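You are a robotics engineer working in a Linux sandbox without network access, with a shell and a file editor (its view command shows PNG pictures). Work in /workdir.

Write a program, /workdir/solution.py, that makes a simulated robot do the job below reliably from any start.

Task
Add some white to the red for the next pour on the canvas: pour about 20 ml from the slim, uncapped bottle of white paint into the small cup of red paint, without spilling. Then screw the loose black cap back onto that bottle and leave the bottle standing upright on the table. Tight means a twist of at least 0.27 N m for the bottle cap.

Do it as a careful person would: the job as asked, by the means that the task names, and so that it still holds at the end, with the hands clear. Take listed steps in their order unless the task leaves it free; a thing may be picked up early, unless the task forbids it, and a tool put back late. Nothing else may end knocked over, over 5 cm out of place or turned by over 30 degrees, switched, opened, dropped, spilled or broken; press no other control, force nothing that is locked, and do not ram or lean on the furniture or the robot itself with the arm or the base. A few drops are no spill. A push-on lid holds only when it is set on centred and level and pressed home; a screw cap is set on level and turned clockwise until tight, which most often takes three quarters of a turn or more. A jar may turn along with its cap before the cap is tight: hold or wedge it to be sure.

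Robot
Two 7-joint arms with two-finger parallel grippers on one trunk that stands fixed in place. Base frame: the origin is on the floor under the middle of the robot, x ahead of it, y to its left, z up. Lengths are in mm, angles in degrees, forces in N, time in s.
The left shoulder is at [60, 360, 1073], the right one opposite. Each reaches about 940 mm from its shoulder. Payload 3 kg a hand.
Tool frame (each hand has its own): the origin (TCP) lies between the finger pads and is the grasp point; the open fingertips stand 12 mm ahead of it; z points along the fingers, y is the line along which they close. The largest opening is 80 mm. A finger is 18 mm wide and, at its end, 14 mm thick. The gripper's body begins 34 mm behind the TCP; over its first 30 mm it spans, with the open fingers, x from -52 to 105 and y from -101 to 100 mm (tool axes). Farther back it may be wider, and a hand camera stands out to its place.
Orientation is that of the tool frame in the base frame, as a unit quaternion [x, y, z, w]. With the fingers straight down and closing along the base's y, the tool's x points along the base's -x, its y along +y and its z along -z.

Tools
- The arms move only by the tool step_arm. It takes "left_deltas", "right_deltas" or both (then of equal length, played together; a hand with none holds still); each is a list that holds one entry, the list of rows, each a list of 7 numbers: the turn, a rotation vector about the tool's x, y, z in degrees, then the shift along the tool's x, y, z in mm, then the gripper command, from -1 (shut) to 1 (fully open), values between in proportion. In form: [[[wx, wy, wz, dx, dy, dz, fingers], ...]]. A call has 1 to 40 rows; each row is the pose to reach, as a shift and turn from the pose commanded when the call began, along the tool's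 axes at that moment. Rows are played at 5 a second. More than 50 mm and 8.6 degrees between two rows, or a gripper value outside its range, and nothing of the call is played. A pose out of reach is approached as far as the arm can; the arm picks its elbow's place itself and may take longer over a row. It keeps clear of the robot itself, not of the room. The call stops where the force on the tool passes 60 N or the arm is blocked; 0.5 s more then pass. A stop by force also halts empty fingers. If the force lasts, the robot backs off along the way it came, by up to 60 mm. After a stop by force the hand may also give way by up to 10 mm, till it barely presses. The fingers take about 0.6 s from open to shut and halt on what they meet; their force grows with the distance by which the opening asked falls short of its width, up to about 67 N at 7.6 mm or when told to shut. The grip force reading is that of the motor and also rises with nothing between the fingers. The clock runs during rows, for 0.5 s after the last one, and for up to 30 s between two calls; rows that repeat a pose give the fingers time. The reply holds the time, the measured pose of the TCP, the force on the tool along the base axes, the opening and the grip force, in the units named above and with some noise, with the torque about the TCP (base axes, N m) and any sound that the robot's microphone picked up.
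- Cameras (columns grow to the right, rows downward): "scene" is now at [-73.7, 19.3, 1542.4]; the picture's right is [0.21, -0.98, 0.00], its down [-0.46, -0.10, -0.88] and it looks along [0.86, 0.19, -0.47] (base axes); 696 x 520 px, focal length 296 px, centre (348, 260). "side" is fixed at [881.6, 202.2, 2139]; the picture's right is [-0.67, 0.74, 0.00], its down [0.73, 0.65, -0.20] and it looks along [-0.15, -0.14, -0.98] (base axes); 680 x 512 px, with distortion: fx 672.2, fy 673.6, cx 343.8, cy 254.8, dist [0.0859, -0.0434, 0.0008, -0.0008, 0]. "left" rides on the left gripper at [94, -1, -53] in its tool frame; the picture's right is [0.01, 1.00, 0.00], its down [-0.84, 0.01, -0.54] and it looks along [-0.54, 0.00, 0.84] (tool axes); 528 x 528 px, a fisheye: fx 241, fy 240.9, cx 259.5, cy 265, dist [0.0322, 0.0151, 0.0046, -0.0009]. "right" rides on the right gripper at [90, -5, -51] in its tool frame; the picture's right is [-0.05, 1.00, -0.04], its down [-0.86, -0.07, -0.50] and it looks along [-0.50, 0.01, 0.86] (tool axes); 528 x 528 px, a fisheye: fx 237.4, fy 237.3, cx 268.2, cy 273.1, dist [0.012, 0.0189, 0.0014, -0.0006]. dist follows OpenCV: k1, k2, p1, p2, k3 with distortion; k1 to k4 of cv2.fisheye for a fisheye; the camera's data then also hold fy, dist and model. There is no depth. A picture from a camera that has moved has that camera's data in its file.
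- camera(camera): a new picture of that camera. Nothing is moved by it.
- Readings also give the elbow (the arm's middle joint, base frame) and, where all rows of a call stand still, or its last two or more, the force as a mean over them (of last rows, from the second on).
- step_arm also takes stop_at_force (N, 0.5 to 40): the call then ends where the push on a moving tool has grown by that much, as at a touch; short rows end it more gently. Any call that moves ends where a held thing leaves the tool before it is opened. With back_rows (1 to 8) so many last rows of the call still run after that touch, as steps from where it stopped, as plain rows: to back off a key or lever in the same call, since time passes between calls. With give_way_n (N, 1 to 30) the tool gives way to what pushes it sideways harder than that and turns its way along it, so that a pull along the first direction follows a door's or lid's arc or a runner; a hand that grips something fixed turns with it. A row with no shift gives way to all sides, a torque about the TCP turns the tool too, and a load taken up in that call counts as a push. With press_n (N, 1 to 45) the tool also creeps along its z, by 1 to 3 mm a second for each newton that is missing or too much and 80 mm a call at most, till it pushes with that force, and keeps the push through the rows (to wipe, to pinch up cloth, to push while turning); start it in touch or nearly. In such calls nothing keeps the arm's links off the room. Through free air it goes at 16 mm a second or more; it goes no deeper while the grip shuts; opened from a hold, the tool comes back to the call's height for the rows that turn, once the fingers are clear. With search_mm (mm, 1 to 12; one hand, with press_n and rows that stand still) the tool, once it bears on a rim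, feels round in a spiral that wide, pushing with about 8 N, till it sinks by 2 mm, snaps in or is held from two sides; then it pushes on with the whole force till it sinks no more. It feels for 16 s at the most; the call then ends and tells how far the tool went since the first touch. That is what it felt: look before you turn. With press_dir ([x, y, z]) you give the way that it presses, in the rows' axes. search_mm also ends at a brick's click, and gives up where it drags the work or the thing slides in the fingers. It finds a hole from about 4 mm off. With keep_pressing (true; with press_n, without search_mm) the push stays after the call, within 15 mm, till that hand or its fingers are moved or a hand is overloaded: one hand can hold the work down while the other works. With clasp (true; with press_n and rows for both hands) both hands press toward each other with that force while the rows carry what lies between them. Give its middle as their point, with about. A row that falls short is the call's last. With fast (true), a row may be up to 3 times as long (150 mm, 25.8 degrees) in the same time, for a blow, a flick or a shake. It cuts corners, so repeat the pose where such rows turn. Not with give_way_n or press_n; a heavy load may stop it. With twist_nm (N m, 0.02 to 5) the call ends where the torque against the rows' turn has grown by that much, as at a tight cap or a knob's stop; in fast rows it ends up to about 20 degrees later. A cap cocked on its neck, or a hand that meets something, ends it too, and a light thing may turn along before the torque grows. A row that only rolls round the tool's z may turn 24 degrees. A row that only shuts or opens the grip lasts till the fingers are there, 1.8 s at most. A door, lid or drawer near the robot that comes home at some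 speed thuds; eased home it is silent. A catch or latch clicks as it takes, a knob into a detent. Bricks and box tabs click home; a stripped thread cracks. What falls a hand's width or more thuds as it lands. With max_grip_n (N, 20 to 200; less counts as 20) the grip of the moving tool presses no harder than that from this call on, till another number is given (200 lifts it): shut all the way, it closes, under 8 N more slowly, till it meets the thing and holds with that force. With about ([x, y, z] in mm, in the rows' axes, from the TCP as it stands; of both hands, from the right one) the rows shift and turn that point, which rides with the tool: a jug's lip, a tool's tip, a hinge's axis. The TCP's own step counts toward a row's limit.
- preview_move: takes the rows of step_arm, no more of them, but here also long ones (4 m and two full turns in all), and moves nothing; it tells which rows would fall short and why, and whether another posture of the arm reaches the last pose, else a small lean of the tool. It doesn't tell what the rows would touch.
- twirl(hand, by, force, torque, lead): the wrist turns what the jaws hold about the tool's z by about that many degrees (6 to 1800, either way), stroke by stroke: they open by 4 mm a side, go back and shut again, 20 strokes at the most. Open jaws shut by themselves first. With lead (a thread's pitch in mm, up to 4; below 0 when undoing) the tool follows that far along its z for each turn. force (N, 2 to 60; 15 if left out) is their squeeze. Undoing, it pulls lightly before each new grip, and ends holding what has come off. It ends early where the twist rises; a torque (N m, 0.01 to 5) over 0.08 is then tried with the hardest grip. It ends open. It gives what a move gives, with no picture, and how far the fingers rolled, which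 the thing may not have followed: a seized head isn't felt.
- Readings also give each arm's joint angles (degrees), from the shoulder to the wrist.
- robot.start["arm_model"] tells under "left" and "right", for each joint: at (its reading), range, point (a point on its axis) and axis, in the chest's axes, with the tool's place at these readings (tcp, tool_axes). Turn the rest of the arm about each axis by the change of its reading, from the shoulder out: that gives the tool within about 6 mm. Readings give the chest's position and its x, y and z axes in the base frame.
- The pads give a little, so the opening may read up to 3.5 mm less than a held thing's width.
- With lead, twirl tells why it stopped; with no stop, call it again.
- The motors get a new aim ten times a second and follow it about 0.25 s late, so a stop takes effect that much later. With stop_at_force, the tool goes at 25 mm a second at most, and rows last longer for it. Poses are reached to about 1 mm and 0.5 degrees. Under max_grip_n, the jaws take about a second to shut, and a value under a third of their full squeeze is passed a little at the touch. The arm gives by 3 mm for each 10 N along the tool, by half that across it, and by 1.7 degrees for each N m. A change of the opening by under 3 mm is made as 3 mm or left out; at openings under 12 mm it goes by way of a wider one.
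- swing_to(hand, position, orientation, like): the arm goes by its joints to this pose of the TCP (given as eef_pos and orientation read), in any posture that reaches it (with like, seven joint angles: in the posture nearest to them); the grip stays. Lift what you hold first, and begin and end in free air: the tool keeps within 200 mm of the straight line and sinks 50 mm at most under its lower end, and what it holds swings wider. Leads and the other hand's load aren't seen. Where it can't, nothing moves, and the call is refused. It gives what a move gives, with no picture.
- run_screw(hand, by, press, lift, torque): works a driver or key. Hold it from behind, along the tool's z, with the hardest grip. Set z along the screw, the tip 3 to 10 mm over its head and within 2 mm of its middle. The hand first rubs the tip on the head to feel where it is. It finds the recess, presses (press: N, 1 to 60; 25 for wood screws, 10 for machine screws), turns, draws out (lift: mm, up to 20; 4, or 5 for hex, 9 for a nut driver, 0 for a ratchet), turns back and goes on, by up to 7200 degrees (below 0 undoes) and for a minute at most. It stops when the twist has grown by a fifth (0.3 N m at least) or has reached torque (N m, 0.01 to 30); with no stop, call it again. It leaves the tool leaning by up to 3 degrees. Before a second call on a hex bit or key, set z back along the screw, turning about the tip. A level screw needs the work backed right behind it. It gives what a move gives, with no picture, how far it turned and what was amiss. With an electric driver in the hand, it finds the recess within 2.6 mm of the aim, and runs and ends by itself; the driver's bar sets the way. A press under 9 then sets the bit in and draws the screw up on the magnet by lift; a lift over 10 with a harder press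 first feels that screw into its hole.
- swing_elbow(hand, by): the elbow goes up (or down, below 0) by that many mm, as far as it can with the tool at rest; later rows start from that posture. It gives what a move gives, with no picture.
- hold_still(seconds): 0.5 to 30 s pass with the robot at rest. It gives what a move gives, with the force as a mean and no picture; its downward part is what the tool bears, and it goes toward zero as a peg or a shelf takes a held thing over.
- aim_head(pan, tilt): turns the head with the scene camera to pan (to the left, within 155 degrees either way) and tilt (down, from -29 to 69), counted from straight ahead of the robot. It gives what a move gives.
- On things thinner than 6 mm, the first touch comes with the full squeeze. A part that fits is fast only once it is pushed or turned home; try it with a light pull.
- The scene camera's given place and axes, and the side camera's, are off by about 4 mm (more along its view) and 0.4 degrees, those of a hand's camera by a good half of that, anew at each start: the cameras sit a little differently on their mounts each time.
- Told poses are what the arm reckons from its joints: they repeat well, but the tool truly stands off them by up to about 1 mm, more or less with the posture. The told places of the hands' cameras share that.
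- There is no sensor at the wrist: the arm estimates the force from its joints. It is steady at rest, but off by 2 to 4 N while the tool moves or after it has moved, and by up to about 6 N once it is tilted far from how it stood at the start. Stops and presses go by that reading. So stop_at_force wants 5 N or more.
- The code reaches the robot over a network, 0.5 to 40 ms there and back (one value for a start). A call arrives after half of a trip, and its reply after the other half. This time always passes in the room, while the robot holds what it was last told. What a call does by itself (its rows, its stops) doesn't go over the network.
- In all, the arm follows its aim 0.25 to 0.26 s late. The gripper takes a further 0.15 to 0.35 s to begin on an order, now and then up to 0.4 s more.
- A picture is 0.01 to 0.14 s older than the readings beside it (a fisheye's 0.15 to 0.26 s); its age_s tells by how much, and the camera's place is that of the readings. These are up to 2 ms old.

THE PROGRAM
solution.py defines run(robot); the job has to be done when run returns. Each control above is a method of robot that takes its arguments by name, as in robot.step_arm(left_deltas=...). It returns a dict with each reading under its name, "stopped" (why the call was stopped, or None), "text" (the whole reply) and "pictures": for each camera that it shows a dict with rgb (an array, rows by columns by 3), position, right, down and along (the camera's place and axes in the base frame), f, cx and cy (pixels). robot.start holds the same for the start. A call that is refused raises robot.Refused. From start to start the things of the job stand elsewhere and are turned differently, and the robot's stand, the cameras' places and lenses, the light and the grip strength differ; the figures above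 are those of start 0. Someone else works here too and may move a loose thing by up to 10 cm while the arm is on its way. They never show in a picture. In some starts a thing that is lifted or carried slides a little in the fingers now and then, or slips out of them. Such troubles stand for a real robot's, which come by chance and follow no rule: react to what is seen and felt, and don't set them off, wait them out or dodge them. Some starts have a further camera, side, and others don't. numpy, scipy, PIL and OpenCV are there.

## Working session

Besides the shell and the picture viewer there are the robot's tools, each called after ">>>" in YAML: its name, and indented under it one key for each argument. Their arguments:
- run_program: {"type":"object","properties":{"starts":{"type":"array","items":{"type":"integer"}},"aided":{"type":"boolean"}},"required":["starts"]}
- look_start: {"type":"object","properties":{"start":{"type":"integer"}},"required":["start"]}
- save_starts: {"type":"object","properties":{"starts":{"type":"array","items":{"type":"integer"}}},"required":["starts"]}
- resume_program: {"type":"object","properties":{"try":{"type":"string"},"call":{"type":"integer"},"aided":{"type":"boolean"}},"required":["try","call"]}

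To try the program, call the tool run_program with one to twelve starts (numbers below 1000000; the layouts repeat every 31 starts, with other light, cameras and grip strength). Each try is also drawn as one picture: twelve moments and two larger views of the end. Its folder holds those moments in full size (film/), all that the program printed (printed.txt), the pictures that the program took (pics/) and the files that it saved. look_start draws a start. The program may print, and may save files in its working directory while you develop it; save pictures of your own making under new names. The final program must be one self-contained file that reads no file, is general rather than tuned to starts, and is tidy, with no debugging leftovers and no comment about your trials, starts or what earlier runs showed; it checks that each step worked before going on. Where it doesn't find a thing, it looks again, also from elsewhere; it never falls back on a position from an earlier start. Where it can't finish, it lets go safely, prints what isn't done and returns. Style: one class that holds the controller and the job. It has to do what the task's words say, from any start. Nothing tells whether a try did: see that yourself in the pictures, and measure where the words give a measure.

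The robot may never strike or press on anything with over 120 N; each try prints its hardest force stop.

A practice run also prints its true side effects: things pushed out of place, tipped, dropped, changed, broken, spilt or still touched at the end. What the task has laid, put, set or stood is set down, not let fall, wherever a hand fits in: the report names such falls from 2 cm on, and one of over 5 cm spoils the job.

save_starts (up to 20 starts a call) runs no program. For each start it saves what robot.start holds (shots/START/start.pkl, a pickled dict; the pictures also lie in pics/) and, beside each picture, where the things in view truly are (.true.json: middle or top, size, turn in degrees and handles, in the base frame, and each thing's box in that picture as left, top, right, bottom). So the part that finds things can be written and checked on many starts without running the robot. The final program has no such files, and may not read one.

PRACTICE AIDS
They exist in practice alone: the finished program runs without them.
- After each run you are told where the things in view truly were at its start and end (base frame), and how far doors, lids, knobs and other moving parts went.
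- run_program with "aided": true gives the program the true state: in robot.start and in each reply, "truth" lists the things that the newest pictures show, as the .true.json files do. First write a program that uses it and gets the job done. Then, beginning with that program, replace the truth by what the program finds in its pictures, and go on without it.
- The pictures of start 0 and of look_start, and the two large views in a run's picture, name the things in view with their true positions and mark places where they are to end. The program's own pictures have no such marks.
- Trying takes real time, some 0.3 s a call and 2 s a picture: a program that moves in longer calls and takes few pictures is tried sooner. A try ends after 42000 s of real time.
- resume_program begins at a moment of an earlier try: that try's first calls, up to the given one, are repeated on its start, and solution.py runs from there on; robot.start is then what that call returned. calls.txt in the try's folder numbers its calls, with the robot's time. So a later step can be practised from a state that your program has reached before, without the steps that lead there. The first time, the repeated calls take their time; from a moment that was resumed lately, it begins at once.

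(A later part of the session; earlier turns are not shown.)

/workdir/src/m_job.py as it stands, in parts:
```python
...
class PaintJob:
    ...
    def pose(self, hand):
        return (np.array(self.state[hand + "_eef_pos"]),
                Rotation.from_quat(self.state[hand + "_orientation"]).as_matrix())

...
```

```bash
        plan = self.go_to_cup()
        for _ in range(4):
            self.measure_paint()
            if self.poured > DOSE - 2.5:
                break
            try:
                self.let_flow(plan, DOSE - self.poured)
            finally:
                self.tip(plan, LOOK_TILT, 8)
                self.call("hold_still", seconds=1.5)
        else:
            raise RuntimeError("too little paint comes out of the bottle")
        self.tip(plan, 0, 6)

    def tip(self, plan, tilt, pace, lift=0.0):
        tilts = np.linspace(plan.tilt, tilt, int(abs(tilt - plan.tilt) / pace) + 2)[1:]
        poses = [self.pour_pose(plan, angle, lift * angle / LOOK_TILT) for angle in tilts]
        plan.tilt = tilt
        self.follow("left", self.line("left", *poses[0], 45, 8.3) + poses[1:])

    def go_to_cup(self):
        """Bring the half-tipped bottle over the cup; it stays high till the cup is seen in its place."""
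        steps = np.arange(-130, 131, 5)
        for _ in range(3):
            plan = self.plan_pour(self.wrist_side)
            if plan.merit < -3:
                break
            self.move("left", *self.pour_pose(plan, 0), step=30)
            self.tip(plan, LOOK_TILT, 6, lift=55)
            view = self.look("left")
            self.check_grip(view)
            foot, score = find_standing([(view, view.red)], 15, cup_outline, self.cup + grid(steps, steps, [0]))
            moved = score < 0.3 or apart(foot, self.cup) > 15
            if moved:
                self.tip(plan, 0, 6, lift=55)
            if score < 0.3:
                break
            self.cup = self.on_table(foot)
            if not moved:
                self.move("left", *self.pour_pose(plan, LOOK_TILT), step=20)
                return plan
        raise RuntimeError("the cup isn't where the bottle can be tipped over it")

    def see_paint(self):
        """The paint's depth under the rim of the cup, which has to stand under the bottle's lip."""
        view = self.look("left")
        rim, share = fit_rim(view, self.cup + CUP_HEIGHT * UP, (14, 5, 2))
        if share < 0.25 or apart(rim, self.cup) > 9:
            raise RuntimeError("the cup isn't under the bottle")
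        self.check_grip(view)
        depth = paint_depth(view, rim)
        if depth is None:
            raise RuntimeError("the paint's level isn't to be seen")
        return depth, rim

    def measure_paint(self):
        depth, rim = self.see_paint()
        self.cup = self.on_table(rim)
        if self.first_depth is None:
            self.first_depth = depth
        self.poured = volume_between(self.first_depth, depth)

    def let_flow(self, plan, wanted):
        """Tip the bottle bit by bit, till what has run out and what is still on its way make up the amount."""
        self.tip(plan, FIRST_TILT, 4)
        start = self.see_paint()[0]
        self.tip(plan, max(self.flow_tilt - 1, FIRST_TILT + 3), 3)
        times, amounts = [self.state["time_s"]], [0.0]
        tipped = times[0]
        while plan.tilt < LAST_TILT:
            amounts.append(max(volume_between(start, self.see_paint()[0]), 0))
            times.append(self.state["time_s"])
            rate = max(amounts[-1] - np.interp(times[-1] - 2.5, times, amounts), 0) / 2.5
            if amounts[-1] + 1.2 * rate > wanted - 1:
                break
            if times[-1] - tipped > (1 if amounts[-1] < 2 and plan.tilt < 90 else 2) and amounts[-1] + 4 * rate < wanted:
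                self.tip(plan, plan.tilt + 1, 2)
                tipped, self.flow_tilt = self.state["time_s"], plan.tilt
E
cat > src/q_cap.py <<'E'

    # ------------------------------------------------------------ capping

    def close_bottle(self):
        """Screw the cap onto the bottle, which the left hand holds standing on the table."""
        self.hold_bottle()
        if not self.cap_on:
            self.move_bottle()
        for _ in range(8):
            if not self.cap_on and self.take_cap():
                self.seat_cap()
            if self.cap_on and self.tighten_cap():
                return
        raise RuntimeError("the cap didn't go on")

    def holds_cap(self):
        return self.opening["right"] == 0 and abs(self.gap("right") - 2 * CAP_RADIUS) < 4

    def carry_cap(self, place, tool=None, step=30.0):
        """Move the right hand. Returns whether the cap is still in it."""
        self.play("right", self.line("right", place, tool, step, 6))
        if self.holds_cap() and self.off_aim("right", (place, self.aim["right"][1]))[0] > 8:
            raise RuntimeError("the right hand didn't get where it was sent with the cap")
        return self.holds_cap()

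    def clear_right_hand(self):
        if self.opening["right"] < 46:
            self.fingers("right", 46)
        if self.table is not None:
            self.rise("right", OVERHEAD + 15)
        self.opening["right"] = 80.0
        self.park("right")

    def feel_table(self, place, tool):
        """Lower the right hand till it, or the cap in it, meets the table. Returns whether it did."""
        self.settle("right", place + (FINGER_AHEAD + CAP_HEIGHT + 8) * UP, tool)
        return self.touch_down("right", CAP_HEIGHT + 16) and self.pose("right")[0][2] < self.table + FINGER_AHEAD + 10

    def take_cap(self):
        """Pick up the cap. Returns whether the right hand holds it, fingers straight down."""
        self.rise("right", OVERHEAD)
        self.opening["right"] = 80.0
        self.find_cap()
        if self.cap is None:
            raise RuntimeError("the cap isn't to be seen")
        plan = self.plan_cap_grasp(self.cap)
        if plan.merit < -3:
            self.park("right")
            self.move_bottle()
            return False
        tool = down_tool(plan.yaw, plan.lean)
        self.move("right", self.over_cap(self.cap), tool)
        self.move("right", self.cap + 120 * UP)
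        top, score = find_disc(self.look("right"), self.cap + CAP_HEIGHT * UP, 15)
        if score < 0.3:
            return False
        self.cap, self.opening["right"] = self.on_table(top), 56.0
        if not self.feel_table(self.cap, tool):
            return False
        self.settle("right", np.array([*self.cap[:2], self.pose("right")[0][2] + 4]), tool)
        self.fingers("right", 0)
        if not (self.holds_cap() and self.carry_cap(self.cap + 120 * UP, step=15)
                and self.carry_cap(self.over_cap(self.cap))):
            self.fingers("right", 56)
            return False
        if plan.lean:
            self.bring_cap_nearer(plan)
        return not plan.lean

    def bring_cap_nearer(self, plan):
        """Put the cap, which the leaning hand holds, where that hand can come straight down on it."""
        spots = self.free_spots[(apart(self.free_spots, self.bottle) > 110) & (apart(self.free_spots, self.cup) > 90)]
        for spot in spots[np.argsort(apart(spots, self.arms["right"].points[0]))[:60:3]]:
            upright = self.plan_cap_grasp(spot)
            if not upright.lean and min(upright.merit, self.plan_cap_grasp(spot, [(plan.yaw, plan.lean)]).merit) > 0:
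                self.put_cap_down(spot, plan)
                return
        raise RuntimeError("there is no room to take the cap from above")

    def put_cap_down(self, spot, plan):
        tool = down_tool(plan.yaw, plan.lean)
        if all(self.carry_cap(stop, tool) for stop in (self.over_cap(spot), spot + 120 * UP, spot + 40 * UP)):
            self.feel_table(spot, tool)
            self.release("right")
            self.fingers("right", 56)
            self.cap = spot

    def seat_cap(self):
        """Centre the held cap over the neck by the left hand's camera, and feel it down onto it."""
        self.check_grip()
        place, frame = self.hand_frame("left")
        mouth, tool = place + frame @ self.mouth, down_tool(self.grip_yaw + STROKE / 2)
        aim = mouth + (CAP_HEIGHT + 7) * UP
        if not (self.carry_cap(mouth + (OVERHEAD - BOTTLE_HEIGHT) * UP, tool) and self.carry_cap(aim, step=12)):
            return
        for _ in range(2):
            rim = self.see_cap(seen_from(self.look("left"), *self.hand_frame("left")), self.mouth + 6 * UP, 3.3, 6)
            if rim is not None:
                aim = self.pose("right")[0] + frame @ (self.mouth + 4 * UP - rim)
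                self.settle("right", aim, tool)
        self.touch_down("right", CAP_SEATED + 12)
        if aim[2] - self.pose("right")[0][2] < CAP_SEATED:
            self.play("right", [self.aim["right"]] * 5, press_n=8, search_mm=5)
            self.aim["right"] = self.pose("right")
        self.cap_on = aim[2] - self.pose("right")[0][2] > CAP_SEATED
        if self.holds_cap() and not self.cap_on:
            raise RuntimeError("the cap doesn't sink onto the neck")

    def tighten_cap(self):
        """Turn the cap stroke by stroke. Returns whether it is both tight and all the way down."""
        place = self.pose("right")[0]
        if self.opening["right"] > 0:
            origin, frame = self.hand_frame("left")
            place, self.opening["right"] = origin + frame @ self.mouth + 6 * UP, 46.0
            self.move("right", place + (OVERHEAD - BOTTLE_HEIGHT) * UP, down_tool(self.grip_yaw + STROKE / 2))
        tight = False
        for stroke in range(11):
            self.move("right", place, down_tool(self.grip_yaw + STROKE / 2), step=15, swing=8)
            reply = self.call("twirl", hand="right", by=STROKE, force=20, lead=3, torque=TIGHT if stroke < 9 else 0.3)
            self.aim["right"], self.opening["right"] = self.pose("right"), 46.0
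            tight = "torque asked for" in (reply["stopped"] or "")
            if tight:
                break
            place = place - min(0.5, max(0, 3 - 0.5 * stroke)) * UP
        self.clear_right_hand()
        rim = self.see_cap(seen_from(self.look("left"), *self.hand_frame("left")), self.mouth - CAP_SEATED * UP, 13, 5)
        self.cap_on = rim is not None
        return tight and self.cap_on and self.mouth[2] - rim[2] > CAP_HOME - 1.5

    # ------------------------------------------------------------ the whole

    def leave_bottle(self):
        """Let go of the bottle and see that it stays standing."""
        if self.holder:
            hand = self.release_bottle()
            self.back_off(hand)
            self.sight_bottle(hand, 0.3)
        self.let_go()

    def do(self):
        """Go through the steps. After a setback the hands let go, the table is surveyed anew and the step repeated."""
        steps = [("pouring the white paint", self.pour), ("screwing the cap on", self.close_bottle),
                 ("leaving the bottle standing", self.leave_bottle)]
        for attempt in range(7):
            try:
                if attempt:
                    self.let_go()
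                self.survey()
                while steps:
                    steps[0][1]()
                    steps.pop(0)
                print(f"Done: about {self.poured:.0f} ml poured, the cap is tight and the bottle stands.")
                return
            except (RuntimeError, self.robot.Refused) as setback:
                print(f"Setback in {steps[0][0]}: {setback}")
        try:
            self.let_go()
        except (RuntimeError, self.robot.Refused) as setback:
            print(f"The hands couldn't be cleared: {setback}")
        print("Not done: " + ", ".join(name for name, _ in steps) + f" (about {self.poured:.0f} ml poured).")


def run(robot):
    PaintJob(robot).do()
E
python3 - <<'E'
s=open('/workdir/src/e_see.py').read()
i=s.index('def find_disc'); j=s.index('# ---------------------------------------------------------------- things at close')
s=s[:i]+'''def find_disc(view, middle, span):
    """The middle of the cap's top where it shows best within span of a place, and how well it shows (0 to 1)."""
    steps = np.arange(-span - 20, span + 21.0)
    places = middle + grid(steps, steps, [0])[:, :, 0]
    pixels = project(view, places)
    image = np.log(cv2.GaussianBlur(read(view.grey, pixels), (0, 0), 1.0) + 10)
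    dark = (read(view.valid, pixels) > 0.5) & (image < np.median(image) + 1.0)
    down, across = np.gradient(image - 0.7 * cv2.GaussianBlur(image, (0, 0), 2.5))
    slope = across + 1j * down
    strength = np.abs(slope) / np.hypot(np.abs(slope), 0.02)
    around = np.arange(-20, 21) + 1j * np.arange(-20, 21)[:, None]
    rim, core = np.exp(-0.5 * (np.abs(around) - CAP_RADIUS) ** 2), np.abs(around) < CAP_RADIUS - 3.3
    match = -0.5 * cv2.filter2D(strength, -1, core / core.sum())
    for power, share in ((1, 0.2), (2, 0.5), (4, 0.3)):
        field = strength * np.exp(1j * power * np.angle(slope))
        kernel = share * rim / rim.sum() * np.exp(1j * power * np.angle(-around))
        match += cv2.filter2D(field.real, -1, kernel.real) + cv2.filter2D(field.imag, -1, kernel.imag)
    scores = (match * (cv2.blur(dark.astype(float), (33, 33)) > 0.85))[20:-20, 20:-20]
    return places[20:-20, 20:-20].reshape(-1, 3)[scores.argmax()], scores.max()


'''+s[j:]
open('/workdir/src/e_see.py','w').write(s)
E
cat > dev/trace.py <<'E'


import pickle, traceback, time, functools
_J = []
def _short(x):
    if isinstance(x, SimpleNamespace): return '<view>' if hasattr(x, 'rgb') else '{' + ' '.join(f'{k}={_short(v)}' for k, v in vars(x).items() if k != 'posture') + '}'
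    if isinstance(x, np.ndarray): return '[' + ' '.join('%.1f' % v for v in x) + ']' if x.ndim == 1 and x.size < 8 else ('%.2f' % x if x.ndim == 0 else '<a>')
    if isinstance(x, (float, np.floating)): return '%.2f' % x
    if isinstance(x, (tuple, list)): return '(' + ' '.join(map(_short, x)) + ')' if len(x) < 5 else '<l>'
    return '<f>' if callable(x) else str(x)
def _log(*a):
    s = _J[0]; print(s.ncall, s.state['time_s'], *[_short(x) for x in a], file=s.logf, flush=True)
def _traced(f, enter, args=True):
    @functools.wraps(f)
    def g(*a, **k):
        s = _J[0]; b = [x for x in a if x is not s] if args else []
        if enter: _log('>', f.__name__, *b)
        s.stack.append(f.__name__)
        try: r = f(*a, **k)
        except Exception as e:
            if enter: _log('!', f.__name__, repr(e)[:200])
            raise
        finally: s.stack.pop()
        if r is not None or not enter: _log('  =', f.__name__, r)
        return r
    return g
for _n in 'find_standing find_disc match_wires fit_rim paint_depth volume_between front_edge camera_offset'.split():
    globals()[_n] = _traced(globals()[_n], False)
for _n in 'plan_grasp plan_pour plan_stand plan_cap_grasp see_cap see_paint sight_bottle check_grip'.split():
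    setattr(PaintJob, _n, _traced(getattr(PaintJob, _n), False))
for _n in ('survey find_cap take_bottle grip_bottle stand_bottle move_bottle release_bottle let_go pour go_to_cup let_flow tip close_bottle take_cap '
           'feel_table touch_down bring_cap_nearer put_cap_down seat_cap tighten_cap leave_bottle measure_paint').split():
    setattr(PaintJob, _n, _traced(getattr(PaintJob, _n), True))
NAMES = dict(bottle='white paint bottle', cup='red paint cup', cap='bottle cap')
class Dev(PaintJob):
    def __init__(s, robot):
        s.T = {}; s.ncall = 0; s.meta = []; s.logf = open('log.txt', 'w'); s.stack = []; _J[:] = [s]
        super().__init__(robot)
    def call(s, control, **kw):
        r = super().call(control, **kw); s.ncall += 1
        ex = [l[:130] for l in r['text'].split('\n') if l and (not l.startswith(('left', 'right', 'chest', 'head', 'time')) or 'hand' in l)]
        if ex and control != 'camera':
            h = kw.get('hand') or ('left' if 'left_deltas' in kw else 'right'); _log('    ', control, str(ex), s.pose(h)[0], np.array(s.state[h + '_force']), s.gap(h))
        if control == 'camera':
            seen = [t['name'] for t in r.get('truth') or []]; s.T.update({t['name']: t for t in r.get('truth') or []}); cam = kw['camera']
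            s.meta.append(dict(n=s.ncall, cam=cam, tag=s.stack[-1] if s.stack else '', stack=list(s.stack), truth=dict(s.T), seen=seen,
                               job={k: v for k, v in vars(s).items() if k in ('table', 'bottle', 'cup', 'cap', 'mouth', 'lean', 'flow_tilt', 'grip_yaw', 'cap_on', 'holder', 'wrist_side', 'lifted', 'first_depth', 'poured')},
                               st={k: v for k, v in s.state.items() if k not in ('pictures', 'truth', 'text', 'arm_model')}))
            pickle.dump(s.meta, open('meta.pkl', 'wb'))
            _log('pic', len(s.meta), cam, *([s.pose(cam)[0], s.gap(cam)] if cam in HANDS else []),
                 *['%s%s t%s' % (k, s.T[n]['centre'], s.T[n]['tilt']) for k, n in NAMES.items() if n in seen])
        return r
    def map_table(s, views):
        super().map_table(views); _log('map', s.table, len(s.clutter), len(s.covered_spots), len(s.free_spots))
        pickle.dump((s.table, s.clutter, s.covered_spots, s.free_spots, s.bottle, s.cup, s.camera_offsets, s.colour_casts), open('map.pkl', 'wb'))
def run(robot):
    j = Dev(robot)
    try: j.do()
    except Exception: traceback.print_exc(limit=-3); _log(traceback.format_exc())
E
cat > dev/nopour.py <<'E'

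def _no_flow(s, plan, wanted): s.first_depth += 7.4
Dev.let_flow = _no_flow
E
cat src/*.py dev/trace.py dev/nopour.py > solution.py && python3 -c "import solution" && sed -i "s|^for f in sorted(glob.glob('/workdir/src/\*.py')).*|exec(compile(''.join(open(f).read() for f in sorted(glob.glob('/workdir/src/*.py'))),'/workdir/solution.py','exec'))|" dv.py && python3 -c "import dv" && wc -l solution.py
```

```text
1291 solution.py
```

>>> run_program:
  starts: [0,1,3,4,5,9,12,14,20,28,29,30]
  aided: true

```text
start 0: the program ran to its end; ended at 177 s after 133 calls; force stops 0; side effects: none; picture: runs/019_start0/film.png
truly, at the start (base frame, mm): white paint bottle middle [876.0, 222.0, 881.0], turned -102.0 degrees; red paint cup middle [675.0, 129.0, 831.0], turned 165.0 degrees; bottle cap middle [799.0, -122.0, 812.0], turned -59.0 degrees; scale tare button middle [944.0, -165.0, 823.0], slid to -0.0 (shut 0.0, open 2.0)
truly, at the end (base frame, mm): white paint bottle middle [876.0, 222.0, 881.0], turned -102.0 degrees; red paint cup middle [675.0, 129.0, 831.0], turned 165.0 degrees
truly, parts that move: scale tare button slides from 0 (shut) to 2 (open) mm: -0 at the start, -0 to -0 on the way, -0 at the end
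Setback in pouring the white paint: no hand can get at the bottle and on to the cup
Setback in pouring the white paint: no hand can get at the bottle and on to the cup
Setback in pouring the white paint: no hand can get at the bottle and on to the cup
Setback in pouring the white paint: no hand can get at the bottle and on to the cup
Setback in pouring the white paint: no hand can get at the bottle and on to the cup
Setback in pouring the white paint: no hand can get at the bottle and on to the cup
Setback in pouring the white paint: no hand can get at the bottle and on to the cup
Not done: pouring the white paint, screwing the cap on, leaving the bottle standing (about 0 ml poured).

start 1: the program ran to its end; ended at 264 s after 124 calls; force stops 0; side effects: none; picture: runs/019_start1/film.png
truly, at the start (base frame, mm): white paint bottle middle [742.0, -71.0, 885.0], turned -102.0 degrees; red paint cup middle [703.0, 223.0, 835.0], turned 44.0 degrees; bottle cap middle [755.0, -220.0, 816.0], turned -73.0 degrees; scale tare button middle [890.0, -234.0, 827.0], slid to -0.0 (shut 0.0, open 2.0)
truly, at the end (base frame, mm): white paint bottle middle [724.0, -14.0, 885.0], turned -96.0 degrees; red paint cup middle [703.0, 223.0, 835.0], turned 44.0 degrees
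truly, parts that move: scale tare button slides from 0 (shut) to 2 (open) mm: -0 at the start, -0 to -0 on the way, -0 at the end; spray bottle trigger turns from 0 (shut) to 20 (open) degrees: -0 at the start, -0 to -0 on the way, -0 at the end
Done: about 20 ml poured, the cap is tight and the bottle stands.

start 3: the program ran to its end; ended at 433 s after 312 calls; force stops 0; side effects: none; picture: runs/019_start3/film.png
truly, at the start (base frame, mm): white paint bottle middle [762.0, -169.0, 870.0], turned -5.0 degrees; red paint cup middle [869.0, -4.0, 820.0], turned -41.0 degrees
truly, at the end (base frame, mm): white paint bottle middle [761.0, -168.0, 870.0], turned -8.0 degrees; red paint cup middle [869.0, -4.0, 820.0], turned -41.0 degrees
truly, parts that move: scale tare button slides from 0 (shut) to 2 (open) mm: -0 at the start, -0 to -0 on the way, -0 at the end; spray bottle trigger turns from 0 (shut) to 20 (open) degrees: -0 at the start, -0 to -0 on the way, -0 at the end
Setback in pouring the white paint: the cup isn't where the bottle can be tipped over it
Setback in pouring the white paint: the bottle doesn't stand where it was seen
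Setback in pouring the white paint: the cup isn't where the bottle can be tipped over it
Setback in pouring the white paint: the bottle doesn't stand where it was seen
Setback in pouring the white paint: the bottle isn't to be seen standing
Setback in pouring the white paint: the bottle isn't to be seen standing
Setback in pouring the white paint: the bottle isn't to be seen standing
Not done: pouring the white paint, screwing the cap on, leaving the bottle standing (about 0 ml poured).

start 4: the program ran to its end; ended at 1711 s after 1348 calls; force stops 0; side effects: none; picture: runs/019_start4/film.png
truly, at the start (base frame, mm): white paint bottle middle [759.0, 28.0, 880.0], turned 160.0 degrees; red paint cup middle [885.0, 422.0, 830.0], turned -152.0 degrees
truly, at the end (base frame, mm): white paint bottle middle [771.0, -30.0, 880.0], turned 136.0 degrees; red paint cup middle [885.0, 422.0, 830.0], turned -152.0 degrees
truly, parts that move: scale tare button slides from 0 (shut) to 2 (open) mm: -0 at the start, -0 to -0 on the way, -0 at the end
Setback in screwing the cap on: the cap isn't to be seen
Setback in screwing the cap on: the cap didn't go on
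Setback in screwing the cap on: the cap isn't to be seen
Setback in screwing the cap on: the cap didn't go on
Setback in screwing the cap on: the cap isn't to be seen
Setback in screwing the cap on: the cap didn't go on
Setback in screwing the cap on: the cap isn't to be seen
Not done: screwing the cap on, leaving the bottle standing (about 19 ml poured).

start 5: the program ran to its end; ended at 185 s after 118 calls; force stops 0; side effects: none; picture: runs/019_start5/film.png
truly, at the start (base frame, mm): white paint bottle middle [677.0, 175.0, 883.0], turned 106.0 degrees; red paint cup middle [873.0, 321.0, 833.0], turned -35.0 degrees; bottle cap middle [767.0, -137.0, 815.0], turned -107.0 degrees
truly, at the end (base frame, mm): white paint bottle middle [709.0, 45.0, 883.0], turned 101.0 degrees; red paint cup middle [873.0, 321.0, 833.0], turned -35.0 degrees
truly, parts that move: scale tare button slides from 0 (shut) to 2 (open) mm: -0 at the start, -0 to -0 on the way, -0 at the end; spray bottle trigger turns from 0 (shut) to 20 (open) degrees: -0 at the start, -0 to -0 on the way, -0 at the end; orange pot lid turns from 0 (shut) to 130 (open) degrees: -0 at the start, -0 to -0 on the way, -0 at the end
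Done: about 19 ml poured, the cap is tight and the bottle stands.

start 9: the program ran to its end; ended at 185 s after 113 calls; force stops 0; side effects: none; picture: runs/019_start9/film.png
truly, at the start (base frame, mm): white paint bottle middle [826.0, -55.0, 880.0], turned 169.0 degrees; red paint cup middle [770.0, 282.0, 830.0], turned 130.0 degrees; bottle cap middle [752.0, -156.0, 811.0], turned -141.0 degrees
truly, at the end (base frame, mm): white paint bottle middle [710.0, 32.0, 880.0], turned -174.0 degrees; red paint cup middle [770.0, 282.0, 830.0], turned 130.0 degrees
truly, parts that move: scale tare button slides from 0 (shut) to 2 (open) mm: -0 at the start, -0 to -0 on the way, -0 at the end; spray bottle trigger turns from 0 (shut) to 20 (open) degrees: -0 at the start, -0 to -0 on the way, -0 at the end
Done: about 20 ml poured, the cap is tight and the bottle stands.

start 12: the program ran to its end; ended at 189 s after 133 calls; force stops 0; side effects: none; picture: runs/019_start12/film.png
truly, at the start (base frame, mm): white paint bottle middle [808.0, 111.0, 875.0], turned -19.0 degrees; red paint cup middle [765.0, 22.0, 824.0], turned -166.0 degrees
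truly, at the end (base frame, mm): white paint bottle middle [808.0, 111.0, 875.0], turned -19.0 degrees; red paint cup middle [765.0, 22.0, 824.0], turned -166.0 degrees
truly, parts that move: scale tare button slides from 0 (shut) to 2 (open) mm: -0 at the start, -0 to -0 on the way, -0 at the end
Setback in pouring the white paint: no hand can get at the bottle and on to the cup
Setback in pouring the white paint: no hand can get at the bottle and on to the cup
Setback in pouring the white paint: no hand can get at the bottle and on to the cup
Setback in pouring the white paint: no hand can get at the bottle and on to the cup
Setback in pouring the white paint: no hand can get at the bottle and on to the cup
Setback in pouring the white paint: no hand can get at the bottle and on to the cup
Setback in pouring the white paint: no hand can get at the bottle and on to the cup
Not done: pouring the white paint, screwing the cap on, leaving the bottle standing (about 0 ml poured).

start 14: the program ran to its end; ended at 235 s after 159 calls; force stops 0; side effects: none; picture: runs/019_start14/film.png
truly, at the start (base frame, mm): white paint bottle middle [801.0, 96.0, 870.0], turned 90.0 degrees; red paint cup middle [749.0, 210.0, 820.0], turned -146.0 degrees; bottle cap middle [826.0, -101.0, 802.0], turned -135.0 degrees
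truly, at the end (base frame, mm): white paint bottle middle [703.0, 42.0, 870.0], turned 62.0 degrees; red paint cup middle [749.0, 210.0, 820.0], turned -146.0 degrees
truly, parts that move: scale tare button slides from 0 (shut) to 2 (open) mm: -0 at the start, -0 to -0 on the way, -0 at the end; spray bottle trigger turns from 0 (shut) to 20 (open) degrees: -0 at the start, -0 to -0 on the way, -0 at the end; orange pot lid turns from 0 (shut) to 130 (open) degrees: -0 at the start, -0 to -0 on the way, -0 at the end
Done: about 19 ml poured, the cap is tight and the bottle stands.

start 20: the program ran to its end; ended at 1512 s after 1090 calls; force stops 0; side effects: none; picture: runs/019_start20/film.png
truly, at the start (base frame, mm): white paint bottle middle [848.0, 112.0, 879.0], turned 119.0 degrees; red paint cup middle [832.0, 350.0, 829.0], turned -48.0 degrees; bottle cap middle [856.0, -118.0, 810.0], turned -26.0 degrees
truly, at the end (base frame, mm): white paint bottle middle [769.0, -16.0, 879.0], turned 123.0 degrees; red paint cup middle [832.0, 350.0, 829.0], turned -48.0 degrees
truly, parts that move: scale tare button slides from 0 (shut) to 2 (open) mm: -0 at the start, -0 to -0 on the way, -0 at the end
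Setback in screwing the cap on: the cap didn't go on
Setback in screwing the cap on: the cap didn't go on
Setback in screwing the cap on: the cap didn't go on
Setback in screwing the cap on: the cap didn't go on
Setback in screwing the cap on: the cap didn't go on
Setback in screwing the cap on: the cap didn't go on
Setback in screwing the cap on: the cap didn't go on
Not done: screwing the cap on, leaving the bottle standing (about 19 ml poured).

start 28: the program ran to its end; ended at 185 s after 113 calls; force stops 0; side effects: none; picture: runs/019_start28/film.png
truly, at the start (base frame, mm): white paint bottle middle [727.0, 5.0, 874.0], turned -138.0 degrees; red paint cup middle [742.0, 262.0, 824.0], turned -64.0 degrees; bottle cap middle [830.0, -172.0, 806.0], turned -119.0 degrees
truly, at the end (base frame, mm): white paint bottle middle [726.0, 6.0, 874.0], turned -134.0 degrees; red paint cup middle [742.0, 262.0, 824.0], turned -64.0 degrees
truly, parts that move: scale tare button slides from 0 (shut) to 2 (open) mm: -0 at the start, -0 to -0 on the way, -0 at the end; spray bottle trigger turns from 0 (shut) to 20 (open) degrees: -0 at the start, -0 to -0 on the way, -0 at the end
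Done: about 19 ml poured, the cap is tight and the bottle stands.

start 29: the program ran to its end; ended at 272 s after 188 calls; force stops 0; side effects: none; picture: runs/019_start29/film.png
truly, at the start (base frame, mm): white paint bottle middle [757.0, 56.0, 873.0], turned -149.0 degrees; red paint cup middle [753.0, 226.0, 823.0], turned 149.0 degrees
truly, at the end (base frame, mm): white paint bottle middle [754.0, -1.0, 873.0], turned -150.0 degrees; red paint cup middle [753.0, 226.0, 823.0], turned 149.0 degrees
truly, parts that move: scale tare button slides from 0 (shut) to 2 (open) mm: -0 at the start, -0 to -0 on the way, -0 at the end; spray bottle trigger turns from 0 (shut) to 20 (open) degrees: -0 at the start, -0 to -0 on the way, -0 at the end
Done: about 19 ml poured, the cap is tight and the bottle stands.

start 30: the program ran to its end; ended at 183 s after 113 calls; force stops 0; side effects: none; picture: runs/019_start30/film.png
truly, at the start (base frame, mm): white paint bottle middle [790.0, -106.0, 878.0], turned -137.0 degrees; red paint cup middle [785.0, 93.0, 828.0], turned -154.0 degrees; bottle cap middle [797.0, -187.0, 810.0], turned -78.0 degrees
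truly, at the end (base frame, mm): white paint bottle middle [740.0, -29.0, 878.0], turned -129.0 degrees; red paint cup middle [785.0, 93.0, 828.0], turned -154.0 degrees
truly, parts that move: scale tare button slides from 0 (shut) to 2 (open) mm: -0 at the start, -0 to -0 on the way, -0 at the end; orange pot lid turns from 0 (shut) to 130 (open) degrees: -0 at the start, -0 to -0 on the way, -0 at the end; spray bottle trigger turns from 0 (shut) to 20 (open) degrees: -0 at the start, -0 to -0 on the way, -0 at the end
Done: about 19 ml poured, the cap is tight and the bottle stands.
```

```bash
cd /workdir && cut -c1-210 runs/019_start30/log.txt | grep -v "match_wires\|check_grip None\|sight_bottle None" | sed "s/the force on the tool changed by as much as was asked; the commanded pose.*'\]/FORCE/; s/\.0\b//g" | cut -c1-170
```

```text
0 0 > survey
3 2.2 pic 1 left [599.8 290.3 1099.8] 80.10 bottle[790, -106, 878] t0 cup[785, 93, 828] t0 cap[797, -187, 810] t0
3 2.2   = camera_offset [0.8 1.3 0]
7 7.9 pic 2 right [659.9 -39.8 1079.6] 80.10 bottle[790, -106, 878] t0 cup[785, 93, 828] t0 cap[797, -187, 810] t0
7 7.9   = camera_offset [1 -0.8 -1.9]
10 11.1 pic 3 right [599.6 -229.7 1079.9] 80.10 bottle[790, -106, 878] t0 cup[785, 93, 828] t0 cap[797, -187, 810] t0
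14 15.3 pic 4 scene bottle[790, -106, 878] t0 cup[785, 93, 828] t0
14 15.3   = find_standing ([788.5 92.5 800.1] 0.58)
14 15.3   = find_standing ([792.4 -107.1 802.4] 0.73)
14 15.3   = front_edge ([682 50 766.2] [1 -0.1 0])
14 15.3 map 801.23 11 3359 243
14 15.3 > find_cap
17 22.1 pic 5 right [710.3 -201.3 1051.1] 80.10 bottle[790, -106, 878] t0 cup[785, 93, 828] t0 cap[797, -187, 810] t0
17 22.1   = find_disc ([800 -189 816.6] 0.60)
18 24.7 > pour
18 24.7   = plan_grasp {merit=25.00 hand=left side=1 yaw=1.47}
18 24.7   = plan_grasp {merit=-7.47 hand=left side=-1 yaw=-46.53}
18 24.7   = plan_pour {yaw=17.83 way=-32.17 tilt=0.00 lift=0 cost=0.00 merit=25.00}
18 24.7   = plan_stand {spot=[740 -15 801.2] merit=21.71 bend=38 yaw=9.12}
18 24.7 > take_bottle {merit=21.71 hand=left side=1 yaw=1.47}
22 31 pic 6 left [702.6 -109.4 990.7] 80.10 bottle[790, -106, 878] t0 cup[785, 93, 828] t0 cap[797, -187, 810] t0
22 31   = find_standing ([790.2 -105.3 801.2] 0.68)
25 34.4 pic 7 left [699.8 -106.3 860.7] 80.10 bottle[790, -106, 878] t0 cup[785, 93, 828] t0 cap[797, -187, 810] t0
25 34.4   = find_standing ([786.6 -106 801.2] 0.54)
28 36.6 pic 8 left [731.2 -105.6 860.5] 80.10 bottle[790, -106, 878] t0 cup[785, 93, 828] t0 cap[797, -187, 810] t0
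28 36.6   = find_standing ([787.2 -106 801.2] 0.50)
29 38.2 > grip_bottle left
31 39.2 pic 9 left [786.3 -104.2 860.5] 80.10 bottle[790, -106, 878] t0 cup[785, 93, 828] t0 cap[797, -187, 810] t0
38 45.1 pic 10 left [790 -106.5 860.1] 51.00 bottle[789, -107, 878] t0 cup[785, 93, 828] t0 cap[797, -187, 810] t0
41 49.1 pic 11 left [790.3 -107 940.4] 51.00 bottle[789, -108, 958] t0 cup[785, 93, 828] t0 cap[797, -187, 810] t0
41 49.1 > go_to_cup
41 49.1   = plan_pour {yaw=17.83 way=-32.17 tilt=0.00 lift=0 cost=0.00 merit=25.00}
42 52.3 > tip {yaw=17.83 way=-32.17 tilt=0.00 lift=0 cost=0.00 merit=25.00} 60.00 6
45 56 pic 12 left [709.3 142.8 951.9] 51.00 bottle[722, 134, 962] t60 cup[785, 93, 828] t0 cap[797, -187, 810] t0
45 56   = find_standing ([790.2 98.6 801.2] 0.50)
46 57.8   = go_to_cup {yaw=17.83 way=-32.17 tilt=60.00 lift=0 cost=0.00 merit=25.00}
46 57.8 > measure_paint
48 58.8 pic 13 left [710.3 149.1 896.6] 51.00 bottle[723, 140, 906] t60 cup[785, 93, 828] t0 cap[797, -187, 810] t0
48 58.8   = fit_rim ([783.3 94.2 854.1] 0.88)
48 58.8   = paint_depth 21.43
48 58.8   = see_paint (21.43 [783.3 94.2 854.1])
48 58.8   = volume_between 0.00
48 58.8 > tip {yaw=17.83 way=-32.17 tilt=60.00 lift=0 cost=0.00 merit=25.00} 60.00 8
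50 61.7 > measure_paint
52 62.7 pic 14 left [703.9 144.5 896.8] 51.00 bottle[716, 136, 907] t60 cup[785, 93, 828] t0 cap[797, -187, 810] t0
52 62.7   = fit_rim ([782.9 94.1 854.4] 0.88)
52 62.7   = paint_depth 21.59
52 62.7   = see_paint (21.59 [782.9 94.1 854.4])
52 62.7   = volume_between 18.74
52 62.7 > tip {yaw=17.83 way=-32.17 tilt=60.00 lift=0 cost=0.00 merit=25.00} 0 6
53 65.5 > close_bottle
53 65.5 > move_bottle
53 65.5   = plan_stand {spot=[740 -30 801.2] merit=20.98 bend=38 yaw=8.16}
55 66.7 pic 15 left [703.7 144.2 951.8] 51.00 bottle[703, 143, 970] t1 cup[785, 93, 828] t0 cap[797, -187, 810] t0
55 66.7 > stand_bottle [740 -30 801.2] 8.16 22
57 70.6 > touch_down left 30.00
58 74.2      step_arm ["stopped in row 16 (left hand): the force on the tool changed by as much as was asked; the commanded pose now lies on the row's lin"] [741.1 -29.1 
58 74.2   = touch_down True
60 75.2 pic 16 left [741.1 -29.1 860] 51.00 bottle[740, -30, 878] t0 cup[785, 93, 828] t0 cap[797, -187, 810] t0
60 75.2 > take_cap
60 75.2 > find_cap
63 78.8 pic 17 right [712.8 -208.3 1051.6] 80.10 bottle[740, -29, 878] t0 cup[785, 93, 828] t0 cap[797, -187, 810] t0
63 78.8   = find_disc ([800 -188 816.6] 0.65)
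63 78.8   = plan_cap_grasp {merit=25.00 yaw=103.08 lean=0}
67 85.7 pic 18 right [799 -187.1 921.5] 80.10 bottle[740, -29, 878] t0 cup[785, 93, 828] t0 cap[797, -187, 810] t0
67 85.7   = find_disc ([798 -186 816.6] 0.67)
67 85.7 > feel_table [798 -186 801.2] <a>
71 90 > touch_down right 31.40
72 93.4      step_arm ["stopped in row 14 (right hand): the force on the tool changed by as much as was asked; the commanded pose now lies on the row's li"] [797.6 -185.9
72 93.4   = touch_down True
72 93.4   = feel_table True
76 99.7   = take_cap True
76 99.7 > seat_cap
78 100.7 pic 19 left [740.6 -28.6 860.2] 51.00 bottle[740, -29, 878] t0 cup[785, 93, 828] t0 cap[769, -195, 1003] t0
82 106.5 pic 20 left [740.6 -28.6 860.2] 51.00 bottle[740, -29, 878] t0 cup[785, 93, 828] t0 cap[738, -30, 968] t0
82 106.5   = see_cap [-6 -0.6 97.3]
85 108.4 pic 21 left [740.6 -28.7 860.2] 51.00 bottle[740, -29, 878] t0 cup[785, 93, 828] t0 cap[742, -28, 968] t0
85 108.4   = see_cap [1.8 1.1 97]
86 109.3 > touch_down right 22.00
87 112      step_arm ["stopped in row 11 (right hand): the force on the tool changed by as much as was asked; the commanded pose now lies on the row's li"] [741.5 -28.4 9
87 112   = touch_down True
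87 112 > tighten_cap
89 119.7      twirl ['fingers rolled: 70', 'strokes: 2'] [741.5 -30.1 960.2] [-0.6 1.8 0.2] 45.50
91 129.9      twirl ['fingers rolled: 70', 'strokes: 2'] [740.9 -29.5 960.3] [-2.5 1.4 -2.8] 46.00
93 140.4      twirl ['fingers rolled: 70', 'strokes: 2'] [742 -29.8 959.3] [-0.2 1.3 -0.6] 47.10
95 158.7      twirl ['fingers rolled: 61', 'strokes: 3', 'stopped: the twist at the wrist rose to the torque asked for'] [740.9 -30.3 959] [-1 1.7 -0.6] 46.60
99 164.3 pic 22 left [740.6 -28.6 860.1] 51.00 bottle[740, -29, 878] t0 cup[785, 93, 828] t0 cap[740, -29, 950] t0
99 164.3   = see_cap [-0.5 0.4 79.8]
99 164.3   = tighten_cap True
99 164.3 > leave_bottle
99 164.3 > release_bottle
105 170.6 pic 23 left [740.6 -28.6 860.1] 67.10 bottle[740, -29, 878] t0 cup[785, 93, 828] t0 cap[740, -29, 950] t0
105 170.6   = see_cap [-0.5 0.4 79.6]
106 172.1   = release_bottle left
109 175.5 pic 24 left [651.6 -42 860.2] 80.10 bottle[740, -29, 878] t0 cup[785, 93, 828] t0 cap[740, -29, 950] t0
109 175.5   = find_standing ([741.3 -29.1 801.2] 0.54)
109 175.5 > let_go
```

```bash
cd /workdir && cat > lg <<'E'
#!/bin/bash
# lg run start [grep pattern]
cat /workdir/runs/$(printf %03d $1)_start$2/log.txt | grep -v "check_grip None\|sight_bottle None" | sed "s/the force on the tool changed by as much as was asked; the commanded pose[^]]*\]/FORCE/; s/\.00\?\b//g" | grep -E "${3:-.}" | cut -c1-${W:-160}
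E
chmod +x lg; ./lg 19 0 "plan_|map|find_" | head -22; echo; ./lg 19 12 "plan_|map|find_" | head -14
```

```text
14 14.8   = find_standing ([676.2 128.5 804.4] 0.63)
14 14.8   = find_standing ([875.1 219.1 806.4] 0.35)
14 14.8 map 805.42 17 4427 307
14 14.8 > find_cap
17 21.5   = find_disc ([798 -122 820.8] 0.56)
18 23.9   = plan_grasp {merit=-20.86 hand=left side=1 yaw=4.20}
18 23.9   = plan_grasp {merit=25 hand=left side=-1 yaw=-43.80}
18 23.9   = plan_pour {yaw=17.41 way=-32.59 tilt=0 lift=0 cost=0 merit=25}
18 23.9   = plan_stand {spot=[710 0 805.4] merit=15.13 bend=52 yaw=23.02}
18 23.9   = plan_pour {yaw=-83.59 way=-133.59 tilt=0 lift=0 cost=1.25 merit=25}
18 23.9   = plan_stand {spot=[710 -30 805.4] merit=-34.04 bend=25 yaw=-55.96}
18 23.9   = plan_grasp {merit=-20.86 hand=left side=1 yaw=4.20}
18 23.9   = plan_stand {spot=[710 0 805.4] merit=15.13 bend=52 yaw=23.02}
18 23.9   = plan_grasp {merit=25 hand=left side=-1 yaw=-43.80}
18 23.9   = plan_stand {spot=[710 -30 805.4] merit=-34.04 bend=25 yaw=-55.96}
18 23.9   = plan_grasp {merit=-159 hand=right side=1 yaw=1.40}
18 23.9   = plan_stand {spot=[740 -255 805.4] merit=13.53 bend=38 yaw=-29.21}
18 23.9   = plan_grasp {merit=-159 hand=right side=-1 yaw=69.40}
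18 23.9   = plan_stand {spot=[710 30 805.4] merit=20.75 bend=38 yaw=68.97}
33 41.4   = find_standing ([676.2 128.4 804.5] 0.62)
33 41.4   = find_standing ([873.9 219.6 807.2] 0.34)
33 41.4 map 805.42 17 4459 307

14 15.2   = find_standing ([767.8 22.2 799.7] 0.73)
14 15.2   = find_standing ([808.7 110.2 802.8] 0.76)
14 15.2 map 801.23 4 3622 166
14 15.2 > find_cap
17 21.8   = find_disc ([863 -120 816.6] 0.60)
18 24.3   = plan_grasp {merit=-16.73 hand=left side=1 yaw=-4.44}
18 24.3   = plan_grasp {merit=25 hand=left side=-1 yaw=-76.44}
18 24.3   = plan_pour {yaw=12.49 way=-37.51 tilt=0 lift=0 cost=0 merit=25}
18 24.3   = plan_stand {spot=[785 -165 801.2] merit=-2.99 bend=38 yaw=2.10}
18 24.3   = plan_pour {yaw=-68.51 way=-118.51 tilt=0 lift=0 cost=0.25 merit=25}
18 24.3   = plan_stand {spot=[785 -75 801.2] merit=-40.02 bend=25 yaw=-55.96}
18 24.3   = plan_grasp {merit=-16.73 hand=left side=1 yaw=-4.44}
18 24.3   = plan_stand {spot=[785 -165 801.2] merit=-2.99 bend=38 yaw=2.10}
18 24.3   = plan_grasp {merit=25 hand=left side=-1 yaw=-76.44}
```

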